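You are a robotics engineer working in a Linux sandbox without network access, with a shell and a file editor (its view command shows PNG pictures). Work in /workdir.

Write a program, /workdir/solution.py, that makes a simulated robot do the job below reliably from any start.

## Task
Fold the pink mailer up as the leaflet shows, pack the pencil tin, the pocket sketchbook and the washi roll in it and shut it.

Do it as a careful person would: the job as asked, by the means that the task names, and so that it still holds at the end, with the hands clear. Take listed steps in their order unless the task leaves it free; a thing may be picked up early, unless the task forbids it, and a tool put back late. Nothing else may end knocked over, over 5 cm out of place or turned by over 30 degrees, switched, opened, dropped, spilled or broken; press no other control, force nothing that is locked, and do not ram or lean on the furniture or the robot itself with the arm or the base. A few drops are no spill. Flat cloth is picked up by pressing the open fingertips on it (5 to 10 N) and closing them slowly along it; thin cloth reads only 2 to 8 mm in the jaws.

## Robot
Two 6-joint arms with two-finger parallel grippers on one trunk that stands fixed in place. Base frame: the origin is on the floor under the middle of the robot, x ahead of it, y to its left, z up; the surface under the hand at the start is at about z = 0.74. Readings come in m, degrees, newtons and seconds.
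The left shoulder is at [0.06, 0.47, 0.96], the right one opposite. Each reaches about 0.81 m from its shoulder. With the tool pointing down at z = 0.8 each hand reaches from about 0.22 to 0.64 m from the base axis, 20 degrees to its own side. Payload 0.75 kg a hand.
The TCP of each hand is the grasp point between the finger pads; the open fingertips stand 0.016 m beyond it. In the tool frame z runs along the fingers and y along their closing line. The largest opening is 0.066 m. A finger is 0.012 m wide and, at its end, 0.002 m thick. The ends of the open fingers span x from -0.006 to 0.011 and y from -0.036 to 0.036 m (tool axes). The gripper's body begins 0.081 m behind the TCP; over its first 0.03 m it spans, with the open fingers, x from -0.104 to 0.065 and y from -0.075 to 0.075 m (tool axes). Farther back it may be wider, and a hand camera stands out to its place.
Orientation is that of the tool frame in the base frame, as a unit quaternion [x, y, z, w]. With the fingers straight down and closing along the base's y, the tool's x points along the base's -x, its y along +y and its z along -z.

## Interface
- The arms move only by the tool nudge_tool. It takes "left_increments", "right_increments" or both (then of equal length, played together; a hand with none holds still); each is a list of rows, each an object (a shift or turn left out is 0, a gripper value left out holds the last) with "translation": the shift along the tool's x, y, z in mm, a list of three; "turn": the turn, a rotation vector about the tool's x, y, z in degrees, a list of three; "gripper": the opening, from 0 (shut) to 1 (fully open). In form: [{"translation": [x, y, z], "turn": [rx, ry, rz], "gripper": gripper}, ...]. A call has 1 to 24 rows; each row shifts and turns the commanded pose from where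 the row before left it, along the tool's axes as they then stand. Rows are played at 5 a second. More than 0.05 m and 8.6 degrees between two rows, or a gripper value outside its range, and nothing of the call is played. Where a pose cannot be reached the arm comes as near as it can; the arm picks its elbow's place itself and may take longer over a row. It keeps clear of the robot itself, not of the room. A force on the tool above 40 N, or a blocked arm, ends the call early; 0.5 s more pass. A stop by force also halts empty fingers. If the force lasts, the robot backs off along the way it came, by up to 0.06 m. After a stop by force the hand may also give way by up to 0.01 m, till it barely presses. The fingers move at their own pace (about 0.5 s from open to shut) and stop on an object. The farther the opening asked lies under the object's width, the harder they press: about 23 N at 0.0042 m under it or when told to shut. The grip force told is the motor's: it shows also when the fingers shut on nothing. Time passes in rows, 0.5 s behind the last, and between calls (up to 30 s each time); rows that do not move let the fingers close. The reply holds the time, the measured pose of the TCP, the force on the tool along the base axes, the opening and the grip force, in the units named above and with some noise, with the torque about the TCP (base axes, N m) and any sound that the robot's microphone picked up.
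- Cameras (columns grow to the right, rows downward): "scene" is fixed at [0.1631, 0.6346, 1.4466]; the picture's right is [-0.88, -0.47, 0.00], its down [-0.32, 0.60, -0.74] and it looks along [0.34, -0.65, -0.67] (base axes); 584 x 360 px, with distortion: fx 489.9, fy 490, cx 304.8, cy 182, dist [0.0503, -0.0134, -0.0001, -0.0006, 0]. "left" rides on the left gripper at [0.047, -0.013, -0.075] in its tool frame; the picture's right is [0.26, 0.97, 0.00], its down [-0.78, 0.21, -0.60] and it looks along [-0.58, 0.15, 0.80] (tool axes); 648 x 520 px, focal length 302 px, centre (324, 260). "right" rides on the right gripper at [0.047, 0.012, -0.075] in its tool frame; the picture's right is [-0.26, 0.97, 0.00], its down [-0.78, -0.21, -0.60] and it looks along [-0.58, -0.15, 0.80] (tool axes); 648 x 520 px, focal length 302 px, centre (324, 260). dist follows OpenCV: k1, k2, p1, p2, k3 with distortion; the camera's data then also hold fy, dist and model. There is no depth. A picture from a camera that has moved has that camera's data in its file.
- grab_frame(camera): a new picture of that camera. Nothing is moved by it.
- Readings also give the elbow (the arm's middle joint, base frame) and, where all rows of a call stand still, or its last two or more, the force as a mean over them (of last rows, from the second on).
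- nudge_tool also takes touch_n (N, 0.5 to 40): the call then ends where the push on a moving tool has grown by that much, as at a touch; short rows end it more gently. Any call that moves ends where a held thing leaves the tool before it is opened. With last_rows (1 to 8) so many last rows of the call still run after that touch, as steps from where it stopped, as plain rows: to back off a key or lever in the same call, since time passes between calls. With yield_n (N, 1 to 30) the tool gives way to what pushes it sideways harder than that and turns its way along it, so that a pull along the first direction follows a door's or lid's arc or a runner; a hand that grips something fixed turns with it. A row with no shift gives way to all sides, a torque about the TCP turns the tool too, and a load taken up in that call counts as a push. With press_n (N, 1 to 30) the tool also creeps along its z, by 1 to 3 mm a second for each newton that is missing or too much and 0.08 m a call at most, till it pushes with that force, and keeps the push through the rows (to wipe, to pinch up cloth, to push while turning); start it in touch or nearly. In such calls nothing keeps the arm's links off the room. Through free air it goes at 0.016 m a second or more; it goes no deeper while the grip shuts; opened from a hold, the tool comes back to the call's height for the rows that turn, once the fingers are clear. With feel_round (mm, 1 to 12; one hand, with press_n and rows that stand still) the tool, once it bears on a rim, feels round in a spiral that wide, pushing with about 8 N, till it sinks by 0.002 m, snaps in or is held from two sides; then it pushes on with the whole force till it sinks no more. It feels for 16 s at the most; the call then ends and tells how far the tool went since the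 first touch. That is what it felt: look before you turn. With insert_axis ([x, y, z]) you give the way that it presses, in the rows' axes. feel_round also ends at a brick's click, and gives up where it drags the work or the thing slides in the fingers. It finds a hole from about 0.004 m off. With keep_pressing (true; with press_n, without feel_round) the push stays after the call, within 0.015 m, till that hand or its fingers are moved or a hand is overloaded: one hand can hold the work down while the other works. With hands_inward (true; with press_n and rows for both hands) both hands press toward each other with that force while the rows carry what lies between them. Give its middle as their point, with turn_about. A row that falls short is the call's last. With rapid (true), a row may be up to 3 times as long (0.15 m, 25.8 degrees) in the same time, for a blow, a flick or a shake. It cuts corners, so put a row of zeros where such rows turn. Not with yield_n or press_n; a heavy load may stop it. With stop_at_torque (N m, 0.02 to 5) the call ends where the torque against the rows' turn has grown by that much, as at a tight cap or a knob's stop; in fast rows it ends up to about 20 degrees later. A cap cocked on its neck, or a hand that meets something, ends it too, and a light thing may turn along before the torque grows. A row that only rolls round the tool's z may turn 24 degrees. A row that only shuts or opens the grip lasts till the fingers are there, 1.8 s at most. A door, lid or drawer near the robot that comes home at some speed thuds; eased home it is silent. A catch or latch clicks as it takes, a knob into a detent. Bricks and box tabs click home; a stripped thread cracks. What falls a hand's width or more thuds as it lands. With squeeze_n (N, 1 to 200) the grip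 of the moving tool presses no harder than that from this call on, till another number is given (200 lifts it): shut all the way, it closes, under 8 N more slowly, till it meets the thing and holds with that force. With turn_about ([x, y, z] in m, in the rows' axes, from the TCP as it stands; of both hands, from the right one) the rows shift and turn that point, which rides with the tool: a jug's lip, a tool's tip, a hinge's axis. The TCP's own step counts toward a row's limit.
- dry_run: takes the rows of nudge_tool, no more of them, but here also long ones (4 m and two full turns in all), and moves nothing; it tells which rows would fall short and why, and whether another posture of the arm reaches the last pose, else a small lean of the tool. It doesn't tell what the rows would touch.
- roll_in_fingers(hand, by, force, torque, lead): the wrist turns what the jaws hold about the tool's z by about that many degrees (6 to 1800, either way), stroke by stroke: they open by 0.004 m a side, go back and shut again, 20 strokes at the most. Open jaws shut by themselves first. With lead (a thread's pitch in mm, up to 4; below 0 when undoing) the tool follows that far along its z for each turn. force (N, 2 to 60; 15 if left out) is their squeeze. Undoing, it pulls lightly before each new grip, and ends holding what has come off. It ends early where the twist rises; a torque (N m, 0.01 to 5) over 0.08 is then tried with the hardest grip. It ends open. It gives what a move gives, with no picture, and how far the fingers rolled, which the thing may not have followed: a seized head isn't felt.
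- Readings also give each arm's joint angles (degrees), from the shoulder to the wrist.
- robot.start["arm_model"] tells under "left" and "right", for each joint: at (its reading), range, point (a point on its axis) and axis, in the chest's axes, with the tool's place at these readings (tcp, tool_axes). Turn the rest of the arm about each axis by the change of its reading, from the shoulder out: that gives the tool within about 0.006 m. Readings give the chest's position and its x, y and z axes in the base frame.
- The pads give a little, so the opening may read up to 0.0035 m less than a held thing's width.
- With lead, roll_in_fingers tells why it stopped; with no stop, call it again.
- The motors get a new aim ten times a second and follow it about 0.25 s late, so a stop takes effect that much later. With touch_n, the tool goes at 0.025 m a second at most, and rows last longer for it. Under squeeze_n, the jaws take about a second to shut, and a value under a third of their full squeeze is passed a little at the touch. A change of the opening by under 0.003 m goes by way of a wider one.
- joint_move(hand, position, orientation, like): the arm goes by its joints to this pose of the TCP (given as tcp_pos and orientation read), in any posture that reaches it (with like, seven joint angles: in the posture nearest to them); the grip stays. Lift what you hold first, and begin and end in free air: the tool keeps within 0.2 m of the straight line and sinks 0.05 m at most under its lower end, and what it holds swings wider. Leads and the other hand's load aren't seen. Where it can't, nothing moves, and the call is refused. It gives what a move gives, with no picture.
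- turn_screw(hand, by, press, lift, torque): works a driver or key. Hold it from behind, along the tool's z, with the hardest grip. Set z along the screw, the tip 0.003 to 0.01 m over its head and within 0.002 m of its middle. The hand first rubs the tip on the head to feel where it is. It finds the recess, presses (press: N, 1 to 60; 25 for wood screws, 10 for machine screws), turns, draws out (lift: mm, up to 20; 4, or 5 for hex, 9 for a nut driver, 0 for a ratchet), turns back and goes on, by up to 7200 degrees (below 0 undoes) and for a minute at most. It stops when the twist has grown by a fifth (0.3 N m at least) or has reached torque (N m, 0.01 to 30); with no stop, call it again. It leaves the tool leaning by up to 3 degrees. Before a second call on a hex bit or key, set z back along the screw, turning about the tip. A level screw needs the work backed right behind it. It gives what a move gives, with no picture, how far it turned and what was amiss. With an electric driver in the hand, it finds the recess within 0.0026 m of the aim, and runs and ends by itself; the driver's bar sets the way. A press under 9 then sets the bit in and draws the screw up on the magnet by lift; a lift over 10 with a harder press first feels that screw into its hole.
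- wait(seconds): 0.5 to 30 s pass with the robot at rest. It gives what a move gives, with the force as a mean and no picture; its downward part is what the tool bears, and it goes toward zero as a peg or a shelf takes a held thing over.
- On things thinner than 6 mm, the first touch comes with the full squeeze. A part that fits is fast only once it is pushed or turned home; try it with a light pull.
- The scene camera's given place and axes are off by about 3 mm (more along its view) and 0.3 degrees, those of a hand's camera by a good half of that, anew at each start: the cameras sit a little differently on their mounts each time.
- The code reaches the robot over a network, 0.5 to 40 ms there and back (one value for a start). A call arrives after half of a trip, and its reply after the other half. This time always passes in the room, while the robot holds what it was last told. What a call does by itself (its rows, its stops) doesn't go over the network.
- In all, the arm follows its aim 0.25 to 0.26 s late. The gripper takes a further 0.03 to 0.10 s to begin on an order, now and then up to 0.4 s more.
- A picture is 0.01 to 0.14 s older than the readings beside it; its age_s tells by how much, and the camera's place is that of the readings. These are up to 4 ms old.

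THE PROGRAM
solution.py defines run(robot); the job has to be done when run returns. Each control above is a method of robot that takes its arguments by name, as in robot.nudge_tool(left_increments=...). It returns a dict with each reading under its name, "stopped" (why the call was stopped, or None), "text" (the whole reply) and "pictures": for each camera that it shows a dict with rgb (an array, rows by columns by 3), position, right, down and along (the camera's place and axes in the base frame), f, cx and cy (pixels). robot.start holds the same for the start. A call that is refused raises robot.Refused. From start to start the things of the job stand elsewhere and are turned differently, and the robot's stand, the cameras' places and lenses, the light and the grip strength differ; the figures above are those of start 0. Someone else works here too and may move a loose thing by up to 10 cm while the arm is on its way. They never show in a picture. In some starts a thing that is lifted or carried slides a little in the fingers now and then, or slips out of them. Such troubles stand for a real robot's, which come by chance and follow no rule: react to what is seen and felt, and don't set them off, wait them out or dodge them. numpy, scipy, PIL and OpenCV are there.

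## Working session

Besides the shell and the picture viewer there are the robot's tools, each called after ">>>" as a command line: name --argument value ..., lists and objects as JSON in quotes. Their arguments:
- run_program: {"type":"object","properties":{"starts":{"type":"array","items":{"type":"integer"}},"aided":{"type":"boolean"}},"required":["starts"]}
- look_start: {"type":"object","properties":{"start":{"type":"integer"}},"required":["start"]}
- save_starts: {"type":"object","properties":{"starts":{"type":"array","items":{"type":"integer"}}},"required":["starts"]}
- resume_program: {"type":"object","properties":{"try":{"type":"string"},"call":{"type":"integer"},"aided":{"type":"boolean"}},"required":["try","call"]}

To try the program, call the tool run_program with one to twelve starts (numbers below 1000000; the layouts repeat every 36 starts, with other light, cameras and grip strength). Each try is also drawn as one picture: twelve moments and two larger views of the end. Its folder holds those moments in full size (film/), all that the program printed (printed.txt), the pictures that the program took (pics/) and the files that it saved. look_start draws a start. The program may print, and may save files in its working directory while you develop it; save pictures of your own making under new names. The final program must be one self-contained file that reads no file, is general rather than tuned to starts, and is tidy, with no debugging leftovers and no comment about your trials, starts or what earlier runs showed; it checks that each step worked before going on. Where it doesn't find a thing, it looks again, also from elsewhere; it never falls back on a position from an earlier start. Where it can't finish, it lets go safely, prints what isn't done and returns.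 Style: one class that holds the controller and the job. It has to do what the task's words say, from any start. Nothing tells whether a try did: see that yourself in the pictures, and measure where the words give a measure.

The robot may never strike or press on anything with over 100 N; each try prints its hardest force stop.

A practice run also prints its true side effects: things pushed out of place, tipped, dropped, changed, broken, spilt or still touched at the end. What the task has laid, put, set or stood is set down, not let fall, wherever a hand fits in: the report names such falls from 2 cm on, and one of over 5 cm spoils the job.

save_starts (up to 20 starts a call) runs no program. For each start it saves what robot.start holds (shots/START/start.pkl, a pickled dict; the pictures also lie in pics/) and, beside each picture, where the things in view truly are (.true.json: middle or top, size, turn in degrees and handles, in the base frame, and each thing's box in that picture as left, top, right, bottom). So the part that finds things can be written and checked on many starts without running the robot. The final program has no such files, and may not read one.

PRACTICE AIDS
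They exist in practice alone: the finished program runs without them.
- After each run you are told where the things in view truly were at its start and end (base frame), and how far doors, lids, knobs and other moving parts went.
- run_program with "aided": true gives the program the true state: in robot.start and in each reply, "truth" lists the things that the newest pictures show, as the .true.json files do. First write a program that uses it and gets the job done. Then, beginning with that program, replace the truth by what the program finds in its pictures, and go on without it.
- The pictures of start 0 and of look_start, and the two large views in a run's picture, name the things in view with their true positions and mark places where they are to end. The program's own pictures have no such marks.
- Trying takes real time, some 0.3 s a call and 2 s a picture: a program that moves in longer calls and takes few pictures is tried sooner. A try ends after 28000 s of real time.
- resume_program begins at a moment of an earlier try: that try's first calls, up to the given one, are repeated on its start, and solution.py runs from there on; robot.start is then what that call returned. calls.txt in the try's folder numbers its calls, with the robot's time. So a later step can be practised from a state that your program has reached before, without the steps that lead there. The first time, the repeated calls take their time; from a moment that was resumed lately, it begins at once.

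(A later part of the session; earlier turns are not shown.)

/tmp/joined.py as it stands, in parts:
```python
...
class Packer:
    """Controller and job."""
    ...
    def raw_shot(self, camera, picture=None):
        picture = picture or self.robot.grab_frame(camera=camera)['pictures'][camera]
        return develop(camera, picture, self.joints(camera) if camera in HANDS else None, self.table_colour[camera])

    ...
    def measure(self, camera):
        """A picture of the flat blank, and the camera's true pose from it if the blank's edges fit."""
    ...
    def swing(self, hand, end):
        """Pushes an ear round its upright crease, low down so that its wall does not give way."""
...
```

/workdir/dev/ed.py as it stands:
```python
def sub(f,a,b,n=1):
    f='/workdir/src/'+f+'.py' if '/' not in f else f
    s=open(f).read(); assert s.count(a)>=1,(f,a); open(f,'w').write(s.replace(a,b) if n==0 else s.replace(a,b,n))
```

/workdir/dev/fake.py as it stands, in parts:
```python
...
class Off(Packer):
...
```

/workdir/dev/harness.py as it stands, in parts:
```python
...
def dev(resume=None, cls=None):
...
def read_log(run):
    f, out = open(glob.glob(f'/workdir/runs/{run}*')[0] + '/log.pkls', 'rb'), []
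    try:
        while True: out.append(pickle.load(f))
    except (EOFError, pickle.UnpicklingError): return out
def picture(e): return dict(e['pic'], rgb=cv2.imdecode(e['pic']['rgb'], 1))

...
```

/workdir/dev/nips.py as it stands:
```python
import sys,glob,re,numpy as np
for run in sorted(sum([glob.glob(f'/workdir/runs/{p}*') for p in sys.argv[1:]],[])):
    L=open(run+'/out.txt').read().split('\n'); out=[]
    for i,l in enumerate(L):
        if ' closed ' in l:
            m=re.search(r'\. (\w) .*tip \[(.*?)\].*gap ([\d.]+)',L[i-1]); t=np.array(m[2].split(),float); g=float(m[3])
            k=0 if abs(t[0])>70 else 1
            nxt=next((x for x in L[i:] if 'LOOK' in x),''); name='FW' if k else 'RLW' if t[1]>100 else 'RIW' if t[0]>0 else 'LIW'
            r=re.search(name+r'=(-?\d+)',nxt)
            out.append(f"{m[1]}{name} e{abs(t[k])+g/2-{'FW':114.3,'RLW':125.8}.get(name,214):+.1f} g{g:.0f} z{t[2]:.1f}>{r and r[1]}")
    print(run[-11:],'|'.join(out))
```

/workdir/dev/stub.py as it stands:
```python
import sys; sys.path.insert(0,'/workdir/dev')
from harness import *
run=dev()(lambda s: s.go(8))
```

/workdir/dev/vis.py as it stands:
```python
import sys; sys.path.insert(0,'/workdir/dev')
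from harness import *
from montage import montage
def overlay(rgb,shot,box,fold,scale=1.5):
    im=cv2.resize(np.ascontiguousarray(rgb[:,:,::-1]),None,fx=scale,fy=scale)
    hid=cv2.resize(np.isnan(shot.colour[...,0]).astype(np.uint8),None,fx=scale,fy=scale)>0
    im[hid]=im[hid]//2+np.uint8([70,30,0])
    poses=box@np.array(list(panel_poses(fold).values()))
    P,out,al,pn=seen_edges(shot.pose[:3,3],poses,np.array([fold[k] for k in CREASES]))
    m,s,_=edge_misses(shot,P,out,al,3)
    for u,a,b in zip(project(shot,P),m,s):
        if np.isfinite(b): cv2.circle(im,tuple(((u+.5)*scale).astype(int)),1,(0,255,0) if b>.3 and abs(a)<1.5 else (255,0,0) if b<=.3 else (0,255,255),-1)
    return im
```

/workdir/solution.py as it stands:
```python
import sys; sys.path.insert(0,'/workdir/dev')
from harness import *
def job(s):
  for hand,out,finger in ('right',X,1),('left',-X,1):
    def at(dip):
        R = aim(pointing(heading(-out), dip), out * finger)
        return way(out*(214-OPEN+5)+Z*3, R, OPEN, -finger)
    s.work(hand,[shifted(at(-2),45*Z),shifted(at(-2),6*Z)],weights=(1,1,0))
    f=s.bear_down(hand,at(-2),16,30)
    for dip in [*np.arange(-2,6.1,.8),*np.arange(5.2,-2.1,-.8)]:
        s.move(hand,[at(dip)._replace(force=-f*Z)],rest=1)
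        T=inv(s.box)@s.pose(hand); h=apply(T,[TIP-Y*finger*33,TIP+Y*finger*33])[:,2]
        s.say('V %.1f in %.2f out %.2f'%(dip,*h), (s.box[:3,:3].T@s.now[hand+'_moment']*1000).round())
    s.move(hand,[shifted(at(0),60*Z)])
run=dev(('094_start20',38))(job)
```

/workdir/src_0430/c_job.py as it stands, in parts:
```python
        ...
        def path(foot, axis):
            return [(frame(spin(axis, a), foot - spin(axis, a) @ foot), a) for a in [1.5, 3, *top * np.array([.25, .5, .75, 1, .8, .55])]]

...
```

```bash
cd /workdir; cp dev/stub.py solution.py; python dev/nips.py 087 094 | cut -c1-170; ./o 094_start0 | cut -c1-150 | tail -75
```

```text
/087_start0 rFW e+2.1 g60 z1.7>16|rRIW e+4.3 g64 z1.8>16|rLIW e-0.3 g64 z2.9>11|rLIW e-0.8 g61 z3.2>20|rRLW e+0.6 g60 z5.8>9|rRLW e+3.3 g47 z6.2>13
087_start11 rRIW e+0.1 g61 z2.6>-0|rRIW e+0.0 g61 z2.3>-1|rRIW e+0.6 g61 z2.3>-1
087_start13 rFW e+2.0 g61 z1.9>14|rRIW e+2.9 g66 z0.9>15|rLIW e-1.8 g58 z2.3>10|rLIW e-0.8 g61 z2.2>20|rRLW e+1.9 g62 z3.5>15
087_start20 rRIW e+3.7 g42 z3.0>-1|rRIW e+4.0 g65 z1.6>14|lLIW e+1.2 g61 z4.1>13|rRLW e+3.3 g62 z5.0>12|rFW e+0.8 g61 z2.0>15
087_start25 rRIW e+2.3 g64 z2.8>15|lLIW e-0.2 g60 z3.9>8|lLIW e-0.2 g60 z3.7>18|rRLW e+0.1 g60 z4.6>15|rFW e+1.4 g61 z2.9>16
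087_start28 
/087_start3 rRIW e+2.8 g64 z2.0>13|rLIW e-0.8 g61 z2.2>12|rRLW e+0.1 g60 z4.6>14|rFW e-0.6 g62 z2.2>14
/087_start8 rRIW e+4.8 g64 z0.7>12|rLIW e+2.2 g65 z2.2>16|rRLW e+1.7 g59 z0.7>17|rFW e+0.2 g60 z1.5>16
/094_start0 rFW e+0.5 g61 z2.6>17|rRIW e+3.5 g66 z1.8>17|lLIW e-1.7 g57 z5.5>14|rRLW e+1.0 g59 z5.2>16
094_start13 
094_start20 rRIW e+3.5 g41 z2.9>-1|rRIW e+2.7 g48 z2.8>-0|rRIW e-9.5 g51 z3.0>-1|rRIW e+3.8 g64 z2.3>-0|rRIW e+3.2 g41 z2.8>-1|rRIW e+3.6 g66 z2.6>-0
094_start25 rRIW e+2.1 g65 z1.7>17|lLIW e-1.0 g60 z3.8>14|rRLW e+2.8 g60 z3.9>17
/094_start3 rRIW e+4.0 g65 z2.7>18|rLIW e-1.1 g60 z3.4>14|rRLW e+2.0 g62 z5.3>16
/094_start8 rRIW e+3.2 g64 z1.1>18|rLIW e+0.6 g62 z3.2>10|rLIW e-1.0 g59 z3.0>19|rRLW e+2.5 g59 z2.1>13
83 MARK folding the right inner wall 236s
89 carried 18 61.2 [2.6 -1. 0.6]
96 LOOK 847/879 (383,-90,-48) d(-3,1,-0) RIW=17 err -1.3 0.0 0.0
96 place [370. -110.]
96 MARK 267s
96 slide right 6 5.2 {'right inner wall': (42.0)} [-70.8 30.9 -63.5]
101 pinched 2.1 [-0.3 1. -1.4]
109 LOOK 733/788 (365,-114,-90) d(4,-5,0) FW=16 RIW=20 err -0.9 -0.5 0.1
109 MARK folding the left inner wall 305s
116 carried 18 56.6 [1.3 -0.9 -0.6]
123 LOOK 822/874 (366,-114,-89) d(0,1,1) LIW=14 err -0.8 -1.0 0.0
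123 MARK folding the right lid wing 341s
131 carried 18 49.7 [5.4 0.4 -1.2]
138 LOOK 735/780 (367,-113,-88) d(-1,1,1) RLW=16 err -0.6 -0.6 0.3
138 MARK folding the back wall 370s
148 pressed [1.9 0.1 -0.8] [2.3 -0.1 0.3]
156 LOOK 915/988 (365,-115,-90) d(2,-2,-2) BW=42 L=2 RLW=20 err -0.9 -0.9 0.3
156 MARK folding the back wall 412s
165 pressed [1.2 3.8 1.8] [1.1 0.8 0.4]
173 LOOK 819/871 (366,-116,-90) d(1,1,0) BW=68 L=2 err -1.4 -1.0 0.4
173 place [378. -110.]
173 MARK 458s
173 slide right 6 6 {'right inner wall': (42.0)} [-72.4 0. -69. ]
179 pinched 2.1 [-2.2 3.2 0.4]
187 LOOK 880/942 (375,-108,-89) d(-2,-3,1) FW=17 LIW=17 RLW=20 RIW=19 err -0.6 -1.0 0.4
187 MARK folding the front wall 485s
195 pressed [-3.2 -4.1 -1.1] [0.9 2.3 0.9]
203 LOOK 930/1029 (377,-107,-88) d(-1,2,1) FW=71 err -1.6 -1.4 0.6
203 MARK STAGE fold the ears in 528s
203 MARK folding the left front ear 528s
213 pressed [2.2 -4.2 -1. ] [-0.8 -0.9 -0.7]
221 LOOK 915/1021 (377,-108,-88) d(1,1,-0) FW=61 LFE=91 err 0.1 -0.9 0.6
221 MARK folding the right front ear 578s
230 pressed [-0.3 -1.7 -1.5] [-1.4 1. 1.5]
238 LOOK 972/1065 (377,-106,-88) d(-2,-1,0) FW=60 RFE=89 err -0.9 -0.6 0.6
238 MARK folding the left back ear 625s
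248 pressed [-23.2 33.7 2. ] [6.2 8.1 -0.3]
256 LOOK 905/1048 (386,-112,-96) d(7,9,-8) BW=67 LBE=54 LLW=0(!67) RLW=15 err -0.9 -0.8 -0.1
256 MARK folding the left back ear 671s
266 pressed [-2.5 2. -1. ] [0.5 -0.7 0.1]
274 LOOK 924/1096 (387,-112,-96) d(-1,1,-0) BW=54 LBE=84 LLW=0(!67) err -0.7 -0.4 0.1
274 MARK folding the right back ear 710s
284 pressed [1.8 -0.8 -2.1] [-0.1 -1.9 1.4]
292 LOOK 916/1039 (386,-111,-96) d(-0,-1,-0) BW=54 LLW=0(!67) RBE=89 err -1.1 -0.8 -0.1
292 MARK STAGE roll the left wall over 749s
292 MARK folding the left outer wall 749s
301 pressed [2.1 -1.1 2.6] [0.1 0.3 -0.1]
309 LOOK 1077/1300 (387,-111,-96) d(-1,1,-0) LLW=0(!67) LOW=42 LWT=8(!1) LIW=12(!19) err -0.8 -0.5 -0.2
309 place [345. -50.]
309 MARK 774s
309 slide right 6 6 {'right inner wall': (42.0)} [-72.6 0. -68.7]
315 pinched 1.8 [-0.3 0.5 1.3]
323 LOOK 1172/1391 (345,-48,-90) d(-2,-0,-0) FW=60 LLW=0(!67) LWT=9(!1) LIW=10(!18) RLW=15 RIW=19 err -0.7 -0.7 0.4
323 MARK locking the left wall 790s
327 braced 20.8 [-1.8 1.9 1.4]
330 lid [2.6 0.2 4.7]
335 LOOK 858/1014 (345,-47,-90) d(-0,0,0) FW=79 BW=77 L=-45 RFE=95 RBE=96 err -0.8 -1.0 0.6
340 rolled 14.2 [3.9 4.3 7.8]
340 seat 7.6 [-80. 8. 35.] [0. 71.9 -69.5] [-76. 24. 68.5] [-62.1 -16.6 -76.6] [78.4 -13.2 -60.7]
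344 pinched 8.9 [3.1 -2.3 -0.9]
346 pinched 8.7 [2.8 -2. -1.2]
349 released 8.7 [2. -1.5 -1.3]
352 press 0 6 [0.2 -1.1 -2.7]
353 press 0 11 [0.1 -0.9 -3.2]
354 press 0 16 [0. -0.9 -3.2]
355 press 0 21 [-0.1 -0.8 -3.5]
356 press 0 26 [-0. -0.7 -3.6]
359 press -3 6 [4. -3.5 -9.9]
362 press 3 6 [-0.5 0.8 -4.1]
363 press 3 11 [-0.7 0.8 -4.3]
364 press 3 16 [4.8 -11.9 -26.6]
374 LOOK 167/1034 (304,-35,-97) d(-12,-41,-7) FW=65(!72) BW=49 L=-64 LFE=89(!86) LBE=90(!82) LOW=62(!51) LWT=85(!34) LIW=60(!71) RFE=92(!86) RBE=96(!8
379 LOOK 232/1149 (269,-22,-101) d(-9,-37,-4) FW=84(!72) BW=45 L=-67 TF=-2 LFE=100(!86) LBE=60(!82) LLW=3 LOW=53 LWT=44(!34) LIW=68(!71) RFE=87 RBE=80
379 HALT the mailer is not seen as it should be
379 MARK end 893s
```

```bash
cd /workdir/dev; cat fake.py; cat t41.py; cat feas.py; ./../o 094_start0 238 250 2>/dev/null | cut -c1-170; cd ..; ./o 094_start0 238 250 | cut -c1-170; ./o 094_start13 | cut -c1-150
```

```text
import sys; sys.path.insert(0,'/workdir/dev')
from harness import *
class FakeRobot:
    def __init__(s,n=29):
        s.start=pickle.load(open(f'/workdir/shots/{n}/start.pkl','rb')); s.o={k:v for k,v in s.start.items() if k not in('pictures','truth','text')}; s.o['stopped']=None; s.o['text']=''; s.calls=0; s.rows=0
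        s.T={h:frame(Rotation.from_quat(s.o[h+'_orientation']).as_matrix(),np.array(s.o[h+'_tcp_pos'])*1000) for h in HANDS}
    def nudge_tool(s,**a):
        s.calls+=1
        for h in HANDS:
            for r in a.get(h+'_increments',[]):
                s.rows+=1
                assert norm(r.get('translation',[0,0,0]))<=50 and norm(r.get('turn',[0,0,0]))<=8.6
                s.T[h]=s.T[h]@frame(spin(r.get('turn',[0,0,0]),1),r.get('translation',[0,0,0]))
                if 'gripper' in r: s.o[h+'_finger_gap']=max(r['gripper']*.066,.06*('squeeze_n' in a))
            q=inverse(h,s.T[h]); s.o[h+'_joint angles']=np.insert(q,2,0); s.o[h+'_tcp_pos']=s.T[h][:3,3]/1000; s.o[h+'_orientation']=Rotation.from_matrix(s.T[h][:3,:3]).as_quat()
        return dict(s.o)
    def wait(s,seconds): return dict(s.o)
class Off(Packer):
    quiet=('braced','lid','rolled','released','press','pinched','closed','carried','pressed','slid','travel','tool')
    def __init__(s,box,**fold):
        super().__init__(FakeRobot()); s.box=box; s.t=time.time()
        s.bias={h:np.zeros(6) for h in HANDS}
        s.set(**fold)
    def set(s,**fold):
        for k in CREASES:
            if ab(k) in fold: s.fold[k]=float(fold[ab(k)])
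    def say(s,*a):
        if isinstance(a[0],list): return
        if a[0]=='travel' and a[2]<5 or a[0] not in s.quiet: print(*[round(float(x),1) if isinstance(x,float) else x for x in a],f'({time.time()-s.t:.1f}s)'); s.t=time.time()
    def peek(s,*a): return ''
    def miss(s,h): return np.zeros(3)
    def explain(s,hand,ways,touched):
        out=[]
        for w in ways:
            fold={**s.fold,**w.fold}; P=panel_poses(fold); q=inverse(hand,s.box@w.pose)
            t=[(s.reach(hand,w.pose[None],w.gap)[0],'reach%s'%np.minimum(q-LIMITS[0],LIMITS[1]-q).argmin())]
            if s.holding==OTHER[hand]: t.append((hand_distance(w.pose,w.gap,s.arm_points(s.holding,s.here(s.holding)))-4,'hand'))
            for n in CREASES:
                c=apply(P[n],panel_points(n)); c=c[c[:,2]>5]
                t.append((hand_distance(w.pose,w.gap,c,BODY)-5,'B'+ab(n)))
                if n not in touched: t.append((hand_distance(w.pose,w.gap,c,FINGERS)+2,'F'+ab(n)))
            out.append('%.0f:%s'%min(t))
        print('   ',' '.join(out),ways[1].pose[:3,2].round(2)*100,ways[-2].pose[:3,2].round(2)*100,ways[1].pose[:3,0].round(1))
    def roomiest(s,hand,strokes,touched):
        strokes=list(strokes)
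        try: w=super().roomiest(hand,strokes,touched)
        except Halt:
            s.explain(hand,max(strokes,key=lambda k:s.clearance(hand,k,touched)),touched); raise
        if s.clearance(hand,w,touched)<3: s.explain(hand,w,touched)
        return w
from fake import *
def pt(hand,ways,hold,f,b):
    ws=ways[2:-b]; out=[]
    for a,c in zip(ws,ws[1:]):
        r=[]
        for t in 0,.33,.67:
            T=between(a.pose,c.pose,t); f={**s.fold,**a.fold}
            r.append(min(hand_distance(T,0,card_points({**f,'back wall':f['back wall']+d},tuple(k for k in a.fold if 'ear' in k))) for d in(0,12)))
        z=a.pose[:3,2]
        out.append('%.0f/%.0f/%.0f:%.0f'%(heading(z),np.degrees(np.arccos(-z[2])),apart(a.pose,c.pose)[1],min(r)))
    print(hand,' '.join(out))
for y in -110,-180:
  s=Off(planar(378,y,-90),LIW=20,RIW=20,RLW=18,BW=66,FW=72); s.press_through=pt; s.quiet+=('hold',)
  for h in HANDS:
    for e in('front','back'): s.swing(h,e)
from fake import *
import multiprocessing as mp
class F(Off):
    def say(s,*a):
        if a[0]=='room': s.rooms.append(a[3])
        if a[0]=='plan': s.rooms.append(a[2])
        if a[0] in('hold','seat'): s.rooms.append(a[1])
        if a[0]=='nip': s.rooms.append(a[2])
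    def explain(s,*a): pass
    def mark(s): pass
    def travel(s,hand,to): s.goal[hand]=s.box@to.pose; s.gap[hand]=to.gap
    def move(s,h,w,*a,**k): s.goal[h]=s.box@w[-1].pose; s.gap[h]=w[-1].gap
    def settle(s,*a): pass
    def opening(s,h): return 60
    def route(s,hand,name,contacts,others):
        r=super().route(hand,name,contacts,others); s.rooms.append(s.reach(hand,r,0).min()); return r
P=dict(LIW=20,RIW=20,RLW=18)
E=dict(P,FW=69,BW=62,LFE=85,LBE=85,RFE=85,RBE=85)
def left(s):
    s.brace('right'); s.open_lid('left',-100); s.set(L=-45)
    s.roll_over('left'); s.seat('left',True)
def right(s):
    s.lift('right','right outer wall','right inner wall',[(214,-20)],100,[(-81,0,66)],1.5,16); s.set(ROW=48,RWT=3)
    s.roll_over('right'); s.seat('right',False)
def lid(s):
    s.hold_lid('left'); s.bend('right','tuck flap','tuck flap',[243],140); s.fold_wing('right'); s.fold_wing('left')
def close(s):
    s.lower_lid('right'); s.set(L=21); s.tuck('right')
LW=dict(E,FW=83,BW=83,L=-45,LOW=90,LWT=84,LIW=96,LFE=90,LBE=90,RFE=90,RBE=90)
RW=dict(LW,ROW=90,RWT=80,RIW=100)
ST={'nipL':({},lambda s:s.start('left inner wall')),
 'nipR':({},lambda s:s.start('right inner wall')),
 'nipW':({},lambda s:s.start('right lid wing')),
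 'back1':(P,lambda s:s.lift('right','back wall','right lid wing',[(103,196.5)],108,[(-20,0),(-40,0),(-60,0),(-60,-25)],1.5)),
 'nipF':(dict(P,BW=66),lambda s:s.start('front wall')),
 'front':(dict(P,BW=66,FW=16),lambda s:s.lift('right','front wall','front wall',[(24,-114.3),(44,-114.3),(62,-114.3)],144,[(-25,30),(-45,30),(-60,25)],3,22)),
 'back2':(dict(P,BW=40,L=2),lambda s:s.bend('right','back wall','lid',[175,160,190],142,[(-105,-10),(-122,-10),(-138,-10)])),
 **{'ear'+h[0]+e[0]:(dict(P,BW=66,FW=72),lambda s,h=h,e=e:s.swing(h,e)) for h in HANDS for e in('front','back')},
 'liftL':(E,lambda s:s.lift('left','left outer wall','left inner wall',[(-214,-20)],100,[(20,0),(40,0),(0,0)],1.5,16)),'left':(dict(E,LOW=48,LWT=3),left),'right':(LW,right),'lid':(RW,lid),'close':(dict(RW,LLW=95,RLW=90,TF=70),close)}
def one(a):
    name,p=a; s=F(planar(*p[:3]),**ST[name][0]); s.rear=(*p,np.inf)[3]; s.rooms=[]; t=time.time()
    try: ST[name][1](s); e=''
    except Halt as x: e='X'
    return ','.join('%.0f'%r for r in s.rooms)+e, time.time()-t
if __name__=='__main__':
    names=sys.argv[1].split(','); poses=eval(sys.argv[2])
    with mp.Pool(2) as pool: R=pool.map(one,[(n,p) for p in poses for n in names],1)
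    print(names,['%.1f'%np.mean([r[1] for r in R[i::len(names)]]) for i in range(len(names))])
    for i,p in enumerate(poses): print(*p,':',' | '.join(r[0] for r in R[i*len(names):][:len(names)]))
238 LOOK 972/1065 (377,-106,-88) d(-2,-1,0) FW=60 RFE=89 err -0.9 -0.6 0.6
238 MARK folding the left back ear 625s
238 hold 6 [10. 0. 5.2] [-39.3 10.5 -91.4]
238 tool [70.4 -15. -69.5]
238 travel right 14 13 16
239 . r 19 F [-3.2 -2.9 1.2] ask [0. 0. 0.] tip [24.9 -6. 77.7] miss [-0.2 -2. -0.9] gap 0.0 bias [-0.2 0.1 -0.2]
240 . r 3 F [-2.5 -2.6 1.7] ask [0. 0. 0.] tip [15.1 -1.5 15.9] miss [3.1 -1. 0.9] gap 0.0 bias [-0.3 0.1 -0.2]
241 . r 1 F [-3.1 -3.6 2. ] ask [0. 0. 0.] tip [11.9 0.2 14.3] miss [-0.1 0.8 -0.7] gap 0.0 bias [-0.3 0.1 -0.2]
242 . r 4 F [-3.9 -6.3 16. ] ask [0. 0. -8.] tip [8.8 0.8 5.2] miss [-1.2 0.8 -0. ] gap 0.0 bias [-0.3 0.1 -0.2]
243 . r 1 F [-0.4 -1.8 25.5] ask [0. 0. -22.] tip [8.9 0.9 5.1] miss [-1.1 0.9 -0.1] gap 0.0 bias [-0.3 0.1 -0.2]
243 travel left 1 -2 17
244 . l 18 F [-5. 2.9 2.7] ask [0. 0. 0.] tip [-140.2 85.6 33. ] miss [0.7 1. 1.4] gap 0.3 bias [0.2 -0.1 0.2]
245 . l 2 F [-3.9 3.6 2.3] ask [0. 0. 0.] tip [-115.2 76.9 8.5] miss [1. -2.5 1.2] gap 0.3 bias [0.2 -0.1 0.2]
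246 . l 1 F [-4.3 4.4 2.5] ask [0. 0. 0.] tip [-115.3 79.9 8.1] miss [0.9 0.5 0.8] gap 0.3 bias [0.2 -0.1 0.2]
247 . l 24 F [8.8 -4.4 -4.4] ask [1.2 -0.4 -0.7] tip [-115.4 45.3 23.8] miss [-69.4 0.4 2.9] gap 0.3 bias [0.2 -0.1 0.2]
248 . l 10 F [-4.9 13.8 4.4] ask [1.2 -0.4 -0.7] tip [-69.2 78.6 22.9] miss [-23.2 33.7 2. ] gap 0.3 bias [0.2 -0.1 0.2]
248 pressed [-23.2 33.7 2. ] [6.2 8.1 -0.3]
249 . l 8 F [4. -5.1 -4.1] ask [0. 0. 0.] tip [-108.9 20.2 57.2] miss [-0.4 1.9 -2. ] gap 0.3 bias [0.2 -0.1 0.2]
250 . r 4 F [0.6 -0.7 -3.5] ask [0. 0. 0.] tip [15.1 6.9 13.2] miss [-1. -1.1 -1.7] gap 0.0 bias [-0.3 0.1 -0.2]
238 LOOK 972/1065 (377,-106,-88) d(-2,-1,0) FW=60 RFE=89 err -0.9 -0.6 0.6
238 MARK folding the left back ear 625s
238 hold 6 [10. 0. 5.2] [-39.3 10.5 -91.4]
238 tool [70.4 -15. -69.5]
238 travel right 14 13 16
239 . r 19 F [-3.2 -2.9 1.2] ask [0. 0. 0.] tip [24.9 -6. 77.7] miss [-0.2 -2. -0.9] gap 0.0 bias [-0.2 0.1 -0.2]
240 . r 3 F [-2.5 -2.6 1.7] ask [0. 0. 0.] tip [15.1 -1.5 15.9] miss [3.1 -1. 0.9] gap 0.0 bias [-0.3 0.1 -0.2]
241 . r 1 F [-3.1 -3.6 2. ] ask [0. 0. 0.] tip [11.9 0.2 14.3] miss [-0.1 0.8 -0.7] gap 0.0 bias [-0.3 0.1 -0.2]
242 . r 4 F [-3.9 -6.3 16. ] ask [0. 0. -8.] tip [8.8 0.8 5.2] miss [-1.2 0.8 -0. ] gap 0.0 bias [-0.3 0.1 -0.2]
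243 . r 1 F [-0.4 -1.8 25.5] ask [0. 0. -22.] tip [8.9 0.9 5.1] miss [-1.1 0.9 -0.1] gap 0.0 bias [-0.3 0.1 -0.2]
243 travel left 1 -2 17
244 . l 18 F [-5. 2.9 2.7] ask [0. 0. 0.] tip [-140.2 85.6 33. ] miss [0.7 1. 1.4] gap 0.3 bias [0.2 -0.1 0.2]
245 . l 2 F [-3.9 3.6 2.3] ask [0. 0. 0.] tip [-115.2 76.9 8.5] miss [1. -2.5 1.2] gap 0.3 bias [0.2 -0.1 0.2]
246 . l 1 F [-4.3 4.4 2.5] ask [0. 0. 0.] tip [-115.3 79.9 8.1] miss [0.9 0.5 0.8] gap 0.3 bias [0.2 -0.1 0.2]
247 . l 24 F [8.8 -4.4 -4.4] ask [1.2 -0.4 -0.7] tip [-115.4 45.3 23.8] miss [-69.4 0.4 2.9] gap 0.3 bias [0.2 -0.1 0.2]
248 . l 10 F [-4.9 13.8 4.4] ask [1.2 -0.4 -0.7] tip [-69.2 78.6 22.9] miss [-23.2 33.7 2. ] gap 0.3 bias [0.2 -0.1 0.2]
248 pressed [-23.2 33.7 2. ] [6.2 8.1 -0.3]
249 . l 8 F [4. -5.1 -4.1] ask [0. 0. 0.] tip [-108.9 20.2 57.2] miss [-0.4 1.9 -2. ] gap 0.3 bias [0.2 -0.1 0.2]
250 . r 4 F [0.6 -0.7 -3.5] ask [0. 0. 0.] tip [15.1 6.9 13.2] miss [-1. -1.1 -1.7] gap 0.0 bias [-0.3 0.1 -0.2]
0 MARK STAGE find the mailer and the things 0s
42 HALT the right camera does not see the mailer
42 MARK end 156s
```

```bash
cd /workdir; ./o 094_start13 0 50 | grep -v "^[0-9]* \. \|travel" | cut -c1-150; cat dev/show.py | head -30; cat > solution.py <<'E'
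import sys; sys.path.insert(0,'/workdir/dev')
from harness import *
def job(s):
    s.swing('left','back')
run=dev(('094_start0',238),Stepping)(job)
E
```

```text
0 MARK STAGE find the mailer and the things 0s
3 measure left 207.0 211.0
6 measure left 189.0 206.0
10 measure left 256.0 267.0
12 measure left 134.0 134.0
17 measure right 185.0 189.0
20 measure right 125.0 173.0
24 measure right 49.0 150.0
27 measure right 71.0 246.0
30 measure right 17.0 151.0
34 measure right 120.0 161.0
38 measure right 24.0 102.0
42 measure right 0.0 167.0
42 HALT the right camera does not see the mailer
42 MARK end 156s
from vis import *
# show.py RUN cols scale n,n,n [o] : o = overlay the state that followed
log=read_log(sys.argv[1])
ns=[int(x) for x in sys.argv[4].split(',')] if sys.argv[4]!='all' else [r['n'] for r in log]
rs=[r for r in log if r['n'] in ns]
ims=[np.ascontiguousarray(picture(r)['rgb'][:,:,::-1]) for r in rs]
montage(ims,int(sys.argv[2]),'/workdir/view/a.png',float(sys.argv[3]),[f"{r['n']} {r['cam']}" for r in rs])
if len(sys.argv)>5: print(' '.join(f"{r['n']}{r['cam'][0]}" for r in log))
```

>>> resume_program --try "094_start0" --call 238 --aided true

```text
start 0: the program ran to its end; ended at 469 s after 43 calls; force stops 0; side effects: parcel is still touched; picture: runs/096_start0/film.png
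truly, at the start (base frame, m): pink mailer middle [0.427, -0.077, 0.741], turned 24.0 degrees; pencil tin middle [0.665, 0.287, 0.754], turned -90.0 degrees; pink mailer inside top [0.425, -0.074, 0.743], turned 24.0 degrees; pocket sketchbook middle [0.511, 0.301, 0.754], turned -11.0 degrees; washi roll middle [0.589, 0.294, 0.754], turned -96.0 degrees; pink mailer left back ear middle [0.3, -0.044, 0.741], turned to 0.0 degrees (shut 90.0, open 0.0); pink mailer left outer wall middle [0.322, -0.124, 0.741], turned to -0.0 degrees (shut 90.0, open 0.0); pink mailer left wall top middle [0.29, -0.138, 0.741], turned to -0.0 degrees (shut 90.0, open 0.0); pink mailer back wall middle [0.393, -0.001, 0.741], turned to -0.0 degrees (shut 90.0, open 0.0); pink mailer left inner wall middle [0.259, -0.152, 0.741], turned to -0.0 degrees (shut 90.0, open 0.0); pink mailer left front ear middle [0.366, -0.194, 0.741], turned to -0.0 degrees (shut 90.0, open 0.0); pink mailer left lid wing middle [0.274, 0.034, 0.741], turned to 0.0 degrees (shut 90.0, open 0.0); pink mailer front wall middle [0.461, -0.153, 0.741], turned to 0.0 degrees (shut 90.0, open 0.0); pink mailer lid middle [0.36, 0.073, 0.741], turned to -0.0 degrees (shut 90.0, open 0.0); pink mailer right back ear middle [0.488, 0.039, 0.741], turned to 0.0 degrees (shut 90.0, open 0.0); pink mailer right outer wall middle [0.532, -0.031, 0.741], turned to -0.0 degrees (shut 90.0, open 0.0)
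truly, at the end (base frame, m): pink mailer middle [0.377, -0.106, 0.741], turned -90.0 degrees; pencil tin middle [0.665, 0.287, 0.754], turned -90.0 degrees; pink mailer inside top [0.381, -0.106, 0.743], turned -90.0 degrees; pocket sketchbook middle [0.511, 0.301, 0.754], turned -11.0 degrees; washi roll middle [0.589, 0.294, 0.754], turned -96.0 degrees; pink mailer left back ear middle [0.423, -0.021, 0.778], turned to 76.3 degrees (shut 90.0, open 0.0); pink mailer front wall middle [0.31, -0.106, 0.768], turned to 60.1 degrees (shut 90.0, open 0.0); pink mailer left outer wall middle [0.377, 0.009, 0.742], turned to 0.4 degrees (shut 90.0, open 0.0); pink mailer left front ear middle [0.33, -0.026, 0.779], turned to 89.6 degrees (shut 90.0, open 0.0); pink mailer left wall top middle [0.377, 0.044, 0.742], turned to 0.8 degrees (shut 90.0, open 0.0); pink mailer back wall middle [0.443, -0.106, 0.769], turned to 61.3 degrees (shut 90.0, open 0.0); pink mailer left inner wall middle [0.377, 0.076, 0.751], turned to 16.3 degrees (shut 90.0, open 0.0); pink mailer right outer wall middle [0.377, -0.221, 0.742], turned to 0.1 degrees (shut 90.0, open 0.0); pink mailer left lid wing middle [0.464, -0.024, 0.85], turned to 62.7 degrees (shut 90.0, open 0.0); pink mailer right back ear middle [0.443, -0.209, 0.768], turned to -0.9 degrees (shut 90.0, open 0.0); pink mailer right wall top middle [0.377, -0.256, 0.742], turned to 1.0 degrees (shut 90.0, open 0.0)
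truly, parts that move: pink mailer left back ear turns from 90 (shut) to 0 (open) degrees: 0 at the start, -5.7 to 151.5 on the way, 76.3 at the end; pink mailer left outer wall turns from 90 (shut) to 0 (open) degrees: -0 at the start, -0.2 to 0.8 on the way, 0.4 at the end; pink mailer left wall top turns from 90 (shut) to 0 (open) degrees: -0 at the start, -1 to 1.1 on the way, 0.8 at the end; pink mailer back wall turns from 90 (shut) to 0 (open) degrees: -0 at the start, -0.4 to 96.1 on the way, 61.3 at the end; pink mailer left inner wall turns from 90 (shut) to 0 (open) degrees: -0 at the start, -0 to 25.9 on the way, 16.3 at the end; pink mailer left front ear turns from 90 (shut) to 0 (open) degrees: -0 at the start, -8.1 to 171 on the way, 89.6 at the end; pink mailer left lid wing turns from 90 (shut) to 0 (open) degrees: 0 at the start, 0 to 121.2 on the way, 62.7 at the end; pink mailer front wall turns from 90 (shut) to 0 (open) degrees: 0 at the start, 0 to 139 on the way, 60.1 at the end
```

```bash
cd /workdir; ./o 096_start0 | cut -c1-170; cd dev; python show.py 094_start13 3 .6 20,24,27,30,38,42
```

```text
249 W {'LBE': -2, 'BW': 65} 0 0 [0.7 -3.9 -2.3] LBE=5 LIW=16 | 0 1 -0.1 t0
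251 W {'LBE': 15, 'BW': 72} 0 0 [-1.5 -4.4 -3.5] LIW=16 | 0 1 -0.1 t0
253 W {'LBE': 31, 'BW': 71} 0 0 [-0.9 -4.6 -3.1] LIW=16 | 0 1 -0.3 t0
255 W {'LBE': 48, 'BW': 69} 0 0 [0.4 -1.8 -2.2] BW=75 LBE=45 LIW=16 | 0 1 -0.3 t0
257 W {'LBE': 64, 'BW': 67} 0 0 [-10.1 12.7 -2.2] BW=90 LBE=40 LLW=40 LIW=16 | 1 2 -1.3 t0
259 W {'LBE': 81, 'BW': 65} 0 0 [-14.2 12.7 -3.1] BW=90 LBE=55 LLW=74 LIW=16 | 1 2 -1.3 t0
261 W {'LBE': 98, 'BW': 64} 0 0 [-12.6 10.1 -2.2] BW=90 LBE=77 LLW=110 LIW=16 | 1 2 -1.3 t0
263 W {'LBE': 114, 'BW': 63} 0 0 [-16.5 17.6 -1.7] BW=84 LBE=90 LLW=120 LIW=16 | 1 2 -1.6 t0
265 W {'LBE': 131, 'BW': 61} 0 0 [-15.6 18.5 -2.3] BW=78 LBE=107 LLW=121 LIW=16 | 2 4 -2.6 t0
267 W {'LBE': 147, 'BW': 60} 0 0 [-5.4 5.4 -2.1] BW=62 LBE=132 LLW=69 | 2 4 -2.6 t0
269 W {'LBE': 164, 'BW': 59} 0 0 [-4.8 3.2 -1. ] BW=62 LBE=152 LLW=63 | 2 4 -2.6 t0
271 W {'LBE': 147, 'BW': 60} 0 0 [-4.6 1.9 -6.1] BW=62 LBE=132 LLW=63 LIW=16 | 2 4 -2.6 t0
273 W {'LBE': 131, 'BW': 61} 0 0 [-3.7 -0.3 -4.1] LBE=114 LLW=63 LIW=16 | 2 4 -2.6 t0
275 W {'LBE': 114, 'BW': 63} 0 0 [-2.7 -1. -2. ] LBE=101 LLW=63 LIW=16 | 2 4 -2.6 t0
277 W {'LBE': 98, 'BW': 64} 0 0 [-1.9 -0.7 -1.8] BW=61 LBE=85 LLW=63 LIW=16 | 2 4 -2.6 t0
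279 W {'LBE': 81, 'BW': 65} 0 0 [-1.1 1.2 -1.7] BW=61 LBE=76 LLW=63 LIW=16 | 2 4 -2.6 t0
281 W {'LBE': 81, 'BW': 65} 0 0 [-1.2 0.6 -2.7] BW=61 LBE=76 LLW=63 LIW=16 | 2 4 -2.6 t0
281 MARK end 47s
```

View /workdir/view/a.png

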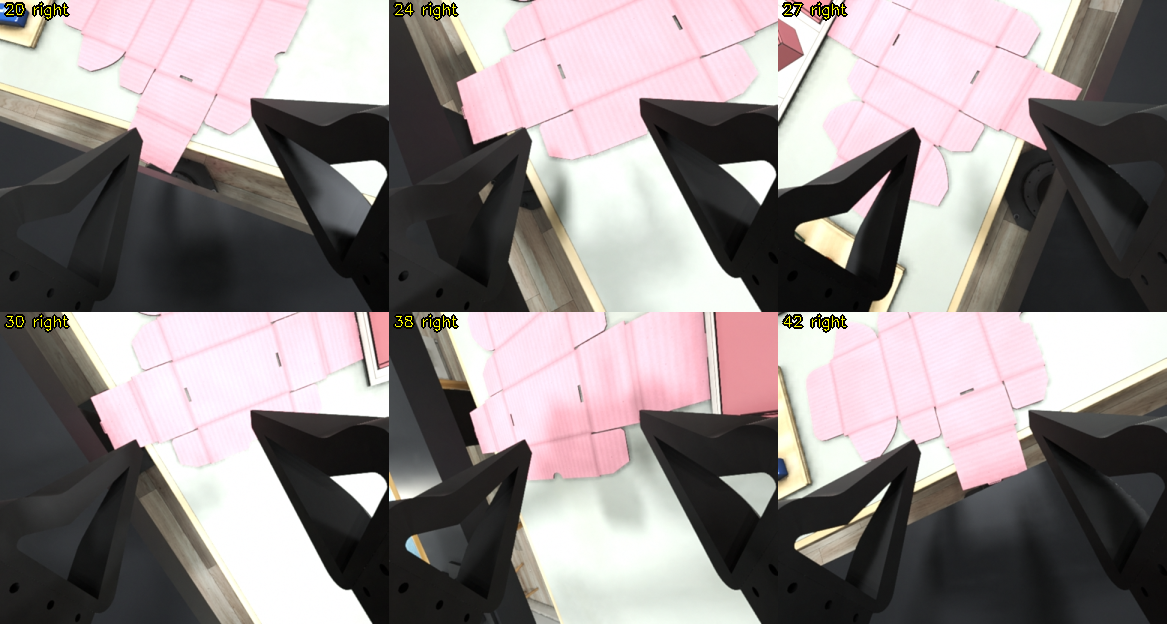

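```bash
cd /workdir; sed -n 1,205p src/a_vision.py; cat dev/relook.py; cat dev/vis.py | head -40
```

```text
# ---------------------------------------------------------------- pictures

Shot = namedtuple('Shot', 'camera joints pose lens colour')
PINK = np.array([0, 1, .7], np.float32)
CAMERAS = ('scene', *HANDS)
GRID = corners(np.arange(-100, 900, 4), np.arange(-700, 700, 4), [TABLE]).reshape(250, 350, 3)


def develop(camera, picture, joints, table):
    """A picture without distortion, as the logarithms of green, of red over green and of blue over green, less the table's.

    What the black arms hide is not a number.
    """
    lens = np.array([[picture['f'], 0, picture['cx'] - .5], [0, picture.get('fy', picture['f']), picture['cy'] - .5], [0, 0, 1]])
    rgb = cv2.undistort(picture['rgb'], lens, np.array(picture['dist'])) if 'dist' in picture else picture['rgb']
    red, green, blue = np.log(rgb.astype(np.float32) + 8).transpose(2, 0, 1)
    colour = np.dstack([green, red - green, blue - green]) - np.float32(table)
    smooth, size = cv2.blur(colour, (3, 3)), 5 if camera == 'scene' else 11
    light, redder, bluer = smooth.transpose(2, 0, 1)
    black = np.uint8((light < -1.05) & (np.abs(redder) < .2) & (bluer < .3) | (light + np.maximum(redder, bluer).clip(0) < -1.7))
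    black = cv2.morphologyEx(cv2.morphologyEx(black, cv2.MORPH_OPEN, np.ones((size, size))), cv2.MORPH_CLOSE, np.ones((15, 15)))
    colour[cv2.dilate(black, np.ones((5, 5))) > 0] = np.nan
    pose = frame(np.array([picture[axis] for axis in ('right', 'down', 'along')]).T, np.array(picture['position']) * 1000)
    return Shot(camera, joints, pose, lens, colour)


def project(shot, points):
    seen = (points - shot.pose[:3, 3]) @ (shot.pose[:3, :3] @ shot.lens.T)
    return seen[..., :2] / np.maximum(seen[..., 2:], 1)


def sample(image, pixels):
    return cv2.remap(image, np.float32(pixels), None, cv2.INTER_LINEAR, borderValue=(np.nan,) * 4)


def vote(measure, middle, width):
    """1 well over the middle, -1 well under it and 0 where nothing is seen."""
    return np.nan_to_num(np.clip((measure - middle) / width, -1, 1))


def pinkness(colour):
    return vote(colour @ PINK, .19, .08)


def find_blank(shots):
    """The pose at which the flat blank best covers the pink seen on the table, and the share of it that was seen."""
    votes = np.clip(sum(pinkness(sample(shot.colour, project(shot, GRID))) for shot in shots), -1, 1)
    best = -np.inf, None
    for yaw in range(-180, 180, 4):
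        mask = np.zeros((151, 151), np.float32)
        for panel in PANELS.values():
            cv2.fillConvexPoly(mask, np.int32(panel.outline @ spin(Z, yaw)[1::-1, :2].T * 4 + 75 * 16), 1, shift=4)
        scores = cv2.filter2D(votes, -1, 2 * mask - cv2.dilate(mask, np.ones((9, 9))), borderType=cv2.BORDER_CONSTANT)
        x, y, _ = GRID.reshape(-1, 3)[scores.argmax()]
        best = max(best, (scores.max() / mask.sum(), planar(x, y, yaw)), key=lambda pair: pair[0])
    return best


def covered(shot, votes, polygons):
    """The sum of the votes, in a picture of half the size, that convex polygons cover."""
    mask = np.zeros(votes.shape, np.uint8)
    pixels = np.int32(np.clip(project(shot, np.concatenate(polygons)) * 8 - 4, -1e5, 1e5))
    for end, polygon in zip(itertools.accumulate(map(len, polygons)), polygons):
        cv2.fillConvexPoly(mask, cv2.convexHull(pixels[end - len(polygon):end]), 1, shift=4)
    return cv2.mean(votes, mask)[0] * cv2.countNonZero(mask)


def halved(votes):
    return cv2.resize(votes, None, fx=.5, fy=.5, interpolation=cv2.INTER_AREA)


def search(score, start, spreads):
    """Climbs a score along one parameter after the other, at first in wide steps; it costs to leave the start."""
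    x, best = np.array(start, float), score(np.array(start, float))
    for steps in (-2, -1.5, -1, -.5, .5, 1, 1.5, 2), (-1, -.5, -.25, .25, .5, 1), (-.25, -.1, .1, .25), (-.1, .1):
        for i in np.flatnonzero(spreads):
            trials = x + np.outer(steps, np.eye(len(x))[i] * spreads[i])
            scores = [score(trial) - (((trial - start) / (spreads + 1e-9)) ** 2).sum() for trial in trials]
            if max(scores) > best:
                x, best = trials[np.argmax(scores)], max(scores)
    return x


def card_edges():
    """Points along the panels' outlines: the point, the way out, the panel's number, and that of the crease there or 0."""
    names, edges = list(PANELS), []
    for number, (name, panel) in enumerate(PANELS.items()):
        joined = [(k, ConvexHull(other.outline).equations) for k, (key, other) in enumerate(PANELS.items())
                  if other.parent == name or key == panel.parent]
        for a, b in zip(panel.outline, np.roll(panel.outline, -1, 0)):
            out = unit((a - b)[::-1] * [1, -1])
            out *= np.sign(out @ (a - panel.outline.mean(0)))
            for point in np.linspace(a, b, int(norm(a - b) / 5) + 2)[1:-1]:
                crease = [max(k, number) for k, sides in joined if (sides @ [*(point + out * .2), 1]).max() < 0]
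                edges.append((*point, CARD / 2, *out, 0, number, max(crease, default=0)))
    edges = np.array(edges)
    lineage = np.eye(len(names))
    for number, name in enumerate(CREASES, 1):
        lineage[number] += lineage[names.index(PANELS[name].parent)]
    return edges[:, :3], edges[:, 3:6], edges[:, 6].astype(int), edges[:, 7].astype(int), lineage[:, 1:]


EDGE_POINT, EDGE_OUT, EDGE_PANEL, EDGE_CREASE, LINEAGE = card_edges()
SIDES = [ConvexHull(panel.outline).equations for panel in PANELS.values()]


def seen_edges(eye, poses, angles):
    """The edge points of the panels' faces that an eye sees, with their ways out and along, and their panels' numbers."""
    eyes = apply(inv(poses), eye[None])[:, 0]
    facing = np.sign(eyes[EDGE_PANEL, 2] - CARD / 2)
    bend = np.r_[90, angles][EDGE_CREASE] * facing * (EDGE_CREASE > 0)
    inset = CARD / 2 * np.tan(np.radians(np.clip(bend, 0, 130) / 2))
    local = EDGE_POINT + np.outer(facing * CARD / 2, Z) - EDGE_OUT * inset[:, None]
    R = poses[EDGE_PANEL, :3, :3]
    points, out, along = [np.einsum('nij,nj->ni', R, v) for v in (local, EDGE_OUT, np.cross(Z, EDGE_OUT))]
    points += poses[EDGE_PANEL, :3, 3]
    ray = eyes[EDGE_PANEL] - local
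    seen = ((EDGE_CREASE == 0) | (np.abs(bend) > 30)) & (np.abs(ray[:, 2]) > .12 * norm(ray, axis=1))
    for number, (there, origin, sides) in enumerate(zip(apply(inv(poses), points - out), eyes, SIDES)):
        share = (CARD / 2 - there[:, 2]) / (origin[2] - there[:, 2])
        crossing = there[:, :2] + (origin[:2] - there[:, :2]) * share[:, None]
        seen &= (EDGE_PANEL == number) | (share < 0) | (share > 1) | ((crossing @ sides[:, :2].T + sides[:, 2]).max(1) > 2)
    return points[seen], out[seen], along[seen], EDGE_PANEL[seen]


def edge_misses(shot, points, out, along, reach):
    """For edge points, how many pixels farther out the pink face ends, how sure that is, and pixels gained by a shift."""
    pixels = project(shot, points)
    tangent = project(shot, points + along) - pixels
    tangent /= norm(tangent, axis=1, keepdims=True) + 1e-9
    normal = tangent[:, ::-1] * [1, -1]
    normal *= np.sign(((project(shot, points + out) - pixels) * normal).sum(1, keepdims=True))
    steps = np.arange(-reach - 1.5, reach + 2, .5)
    lines = pixels[:, None] + normal[:, None] * steps[:, None]
    profile = sum(sample(shot.colour, lines + tangent[:, None] * side) for side in (-1.5, 0, 1.5)) / 3
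    pink, light, steps = profile @ PINK, profile[..., 0], steps[3:-3]
    strength = np.clip(pink[:, :-6] - pink[:, 6:], 0, .45) / .3 + np.minimum(np.abs(light[:, :-6] - light[:, 6:]), .6) / .5
    strength = np.nan_to_num(strength) * (pink[:, :-6] > .2)
    best = (strength * np.exp(-.7 * (steps / reach) ** 2)).argmax(1)
    peak = strength[np.arange(len(best)), best]
    sharp = np.nan_to_num(np.clip(pink[:, 2:-4] - pink[:, 4:-2], 0, 1) / .3 + np.abs(light[:, 2:-4] - light[:, 4:-2]) / .7) ** 2
    sharp *= np.abs(steps - steps[best, None]) < 1.6
    misses = sharp @ steps / (sharp.sum(1) + 1e-9)
    sure = np.where(np.isfinite(pink).all(1), np.clip(peak * 2 - .5, 0, 1), np.nan)
    gain = ((project(shot, points[:, None] + np.eye(3)) - pixels[:, None]) * normal[:, None]).sum(2)
    return misses, sure, gain


def nudged(T, step):
    """A pose turned about its own origin and shifted, in base axes."""
    return frame(spin(step[:3], 1) @ T[:3, :3], T[:3, 3] + step[3:])


def twists(axes, points):
    """The motion for a degree about each axis through its point."""
    return np.radians(np.c_[axes, np.cross(points, axes)])


def free_twists(T):
    return np.r_[twists(np.eye(3), T[:3, 3]), np.eye(6)[3:]]


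Fit = namedtuple('Fit', 'box fold shots information found')
HINGES = np.array([PANELS[name].hinge for name in CREASES]), np.cross([PANELS[name].out for name in CREASES], Z)


def fit_edges(shots, box, fold, spreads, reaches):
    """Fits the box's turn and place, the creases and the cameras' poses to the edges in the pictures.

    spreads tells how far each of these may be off. found gives, by panel, the edge points that agree and those in view.
    """
    x, first = np.zeros(len(spreads)), 3 + len(CREASES)
    for reach in *reaches, None:
        here = nudged(box, np.r_[0, 0, x[:3], 0])
        angles = np.array([fold[name] for name in CREASES]) + x[3:first]
        moved = [shot._replace(pose=nudged(shot.pose, step)) for shot, step in zip(shots, x[first:].reshape(-1, 6))]
        if reach is None:
            return Fit(here, dict(zip(CREASES, angles)), moved, information, dict(zip(PANELS, found.T)))
        poses = here @ np.array(list(panel_poses(dict(zip(CREASES, angles))).values()))
        hinges = twists(np.einsum('nij,nj->ni', poses[1:, :3, :3], HINGES[1]), apply(poses[1:], HINGES[0][:, None])[:, 0])
        rows = []
        for number, shot in enumerate(moved):
            points, out, along, panels = seen_edges(shot.pose[:3, 3], poses, angles)
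            misses, sure, gain = edge_misses(shot, points, out, along, reach)
            wrench, slopes = np.c_[np.cross(points, gain), gain], np.zeros((len(points), len(x)))
            slopes[:, :3], slopes[:, 3:first] = wrench @ free_twists(here)[2:5].T, wrench @ hinges.T * LINEAGE[panels]
            slopes[:, first + 6 * number:][:, :6] = -wrench @ free_twists(shot.pose).T
            rows.append([part[np.isfinite(sure)] for part in (slopes, misses, sure, panels)])
        slopes, misses, sure, panels = map(np.concatenate, zip(*rows))
        step, prior = np.zeros(len(x)), np.diag(1 / spreads ** 2)
        for scale in reach, reach / 2.5, reach / 4:
            weights = sure / (1 + ((misses - slopes @ step) / scale) ** 2) ** 2 / max(1.5, reach / 4) ** 2
            information = slopes.T * weights @ slopes
            step = np.linalg.solve(information + prior, slopes.T @ (weights * misses) - prior @ x)
        x += step
        agree = (sure > .3) & (np.abs(misses - slopes @ step) < 1.5)
        found = np.array([np.bincount(panels, counted, len(PANELS)) for counted in (agree, None)])


def fit_outline(shots, box, fold, spreads):
    """The box's pose and crease angles at which the card best covers the pink in the pictures."""
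    votes = [halved(pinkness(shot.colour)) for shot in shots]
    outlines = [np.c_[panel.outline, np.full(len(panel.outline), CARD / 2)] for panel in PANELS.values()]
from fake import *
# relook.py RUN n moved... : repeats the look that ended with call n
def relook(run,n,moved,**fold):
    log=[e for e in read_log(run) if n-2<=e['n']<=n]
    s=Off(np.eye(4)); s.__dict__.update({k:v for k,v in log[-1]['state'].items() if k not in('n','stage')}); s.set(**fold)
    s.view=lambda *a:None
    def raw(camera,pic=None):
        e=[e for e in log if e['cam']==camera][0]; s.now=e['now']
        return Packer.raw_shot(s,camera,picture(e))
    s.raw_shot=raw; s.truth={}
    for e in log: s.truth.update(e['truth'])
    s.quiet=(); s.checked=lambda fit,moved:(Dev.checked(s,fit,moved),print({ab(k):fit.found[k].round().tolist() for k in moved}))
    s.look(*moved); return s
if __name__=='__main__':
    names={ab(k):k for k in CREASES}
    relook(sys.argv[1],int(sys.argv[2]),[names[k] for k in sys.argv[3:]])
import sys; sys.path.insert(0,'/workdir/dev')
from harness import *
from montage import montage
def overlay(rgb,shot,box,fold,scale=1.5):
    im=cv2.resize(np.ascontiguousarray(rgb[:,:,::-1]),None,fx=scale,fy=scale)
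    hid=cv2.resize(np.isnan(shot.colour[...,0]).astype(np.uint8),None,fx=scale,fy=scale)>0
    im[hid]=im[hid]//2+np.uint8([70,30,0])
    poses=box@np.array(list(panel_poses(fold).values()))
    P,out,al,pn=seen_edges(shot.pose[:3,3],poses,np.array([fold[k] for k in CREASES]))
    m,s,_=edge_misses(shot,P,out,al,3)
    for u,a,b in zip(project(shot,P),m,s):
        if np.isfinite(b): cv2.circle(im,tuple(((u+.5)*scale).astype(int)),1,(0,255,0) if b>.3 and abs(a)<1.5 else (255,0,0) if b<=.3 else (0,255,255),-1)
    return im
```

```bash
cd /workdir/dev; cat > remeasure.py <<'E'
from fake import *
for run in sys.argv[1:]:
  out=[]
  for e in read_log(run):
    if e['state']['tray'] is not None or e['state']['places'] or e['cam']=='scene': break
    s=Off(np.eye(4)); s.__dict__.update({k:v for k,v in e['state'].items() if k not in('n','stage')}); s.now=e['now']
    s.raw_shot=lambda c,p=None: Packer.raw_shot(s,c,picture(e))
    s.say=lambda *a: out.append('%s%d/%d'%(a[1][0],a[2],a[3]))
    s.measure(e['cam'])
  print(run,*out)
E
python remeasure.py 094_start13 094_start0 094_start8
python - <<'E'
from fake import *
for e in read_log('094_start13'):
  if e['n'] in (24,30,42): 
    rgb=picture(e)['rgb']; print(e['state']['table_colour']['right'].round(2).tolist(), rgb[60,300],rgb[100,330],rgb[150,300],rgb[300,330],rgb[30,600])
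E
python - <<'E'
import sys; sys.path.insert(0,'/workdir/dev')
from ed import sub
sub('a_vision',"""    colour = np.dstack([green, red - green, blue - green]) - np.float32(table)
""","""    red += np.clip(red - green - .05, 0, .12) * np.clip((rgb[..., 0] - np.float32(243)) / 8, 0, 1)  # what overexposure cut off
    colour = np.dstack([green, red - green, blue - green]) - np.float32(table)
""")
E
python remeasure.py 094_start13 094_start0 094_start8
```

```text
094_start13 l207/211 l189/206 l256/267 l134/134 r185/189 r125/173 r49/150 r71/246 r17/151 r120/161 r24/102 r0/167
094_start0 l190/209 l185/185 l206/208 l209/220 r174/200 r141/146 r146/185 r127/139
094_start8 l226/244 l142/153 l109/116 l176/183 r186/208 r161/177 r141/168 r80/100
[5.51, -0.01, -0.03] [255 229 243] [255 223 236] [255 234 248] [251 255 252] [255 206 219]
[5.51, -0.01, -0.03] [255 238 252] [255 242 255] [255 249 255] [239 248 239] [215 206 200]
[5.48, 0.07, 0.03] [255 237 252] [255 237 253] [254 227 241] [43 43 44] [254 255 254]
094_start13 l207/211 l189/206 l256/267 l134/134 r184/189 r162/172 r125/150 r158/246 r52/176 r161/161 r51/149 r11/166
094_start0 l190/209 l184/185 l206/208 l209/220 r175/200 r142/146 r146/185 r127/139
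094_start8 l226/244 l142/153 l109/116 l176/183 r188/208 r162/178 r138/168 r78/100
```

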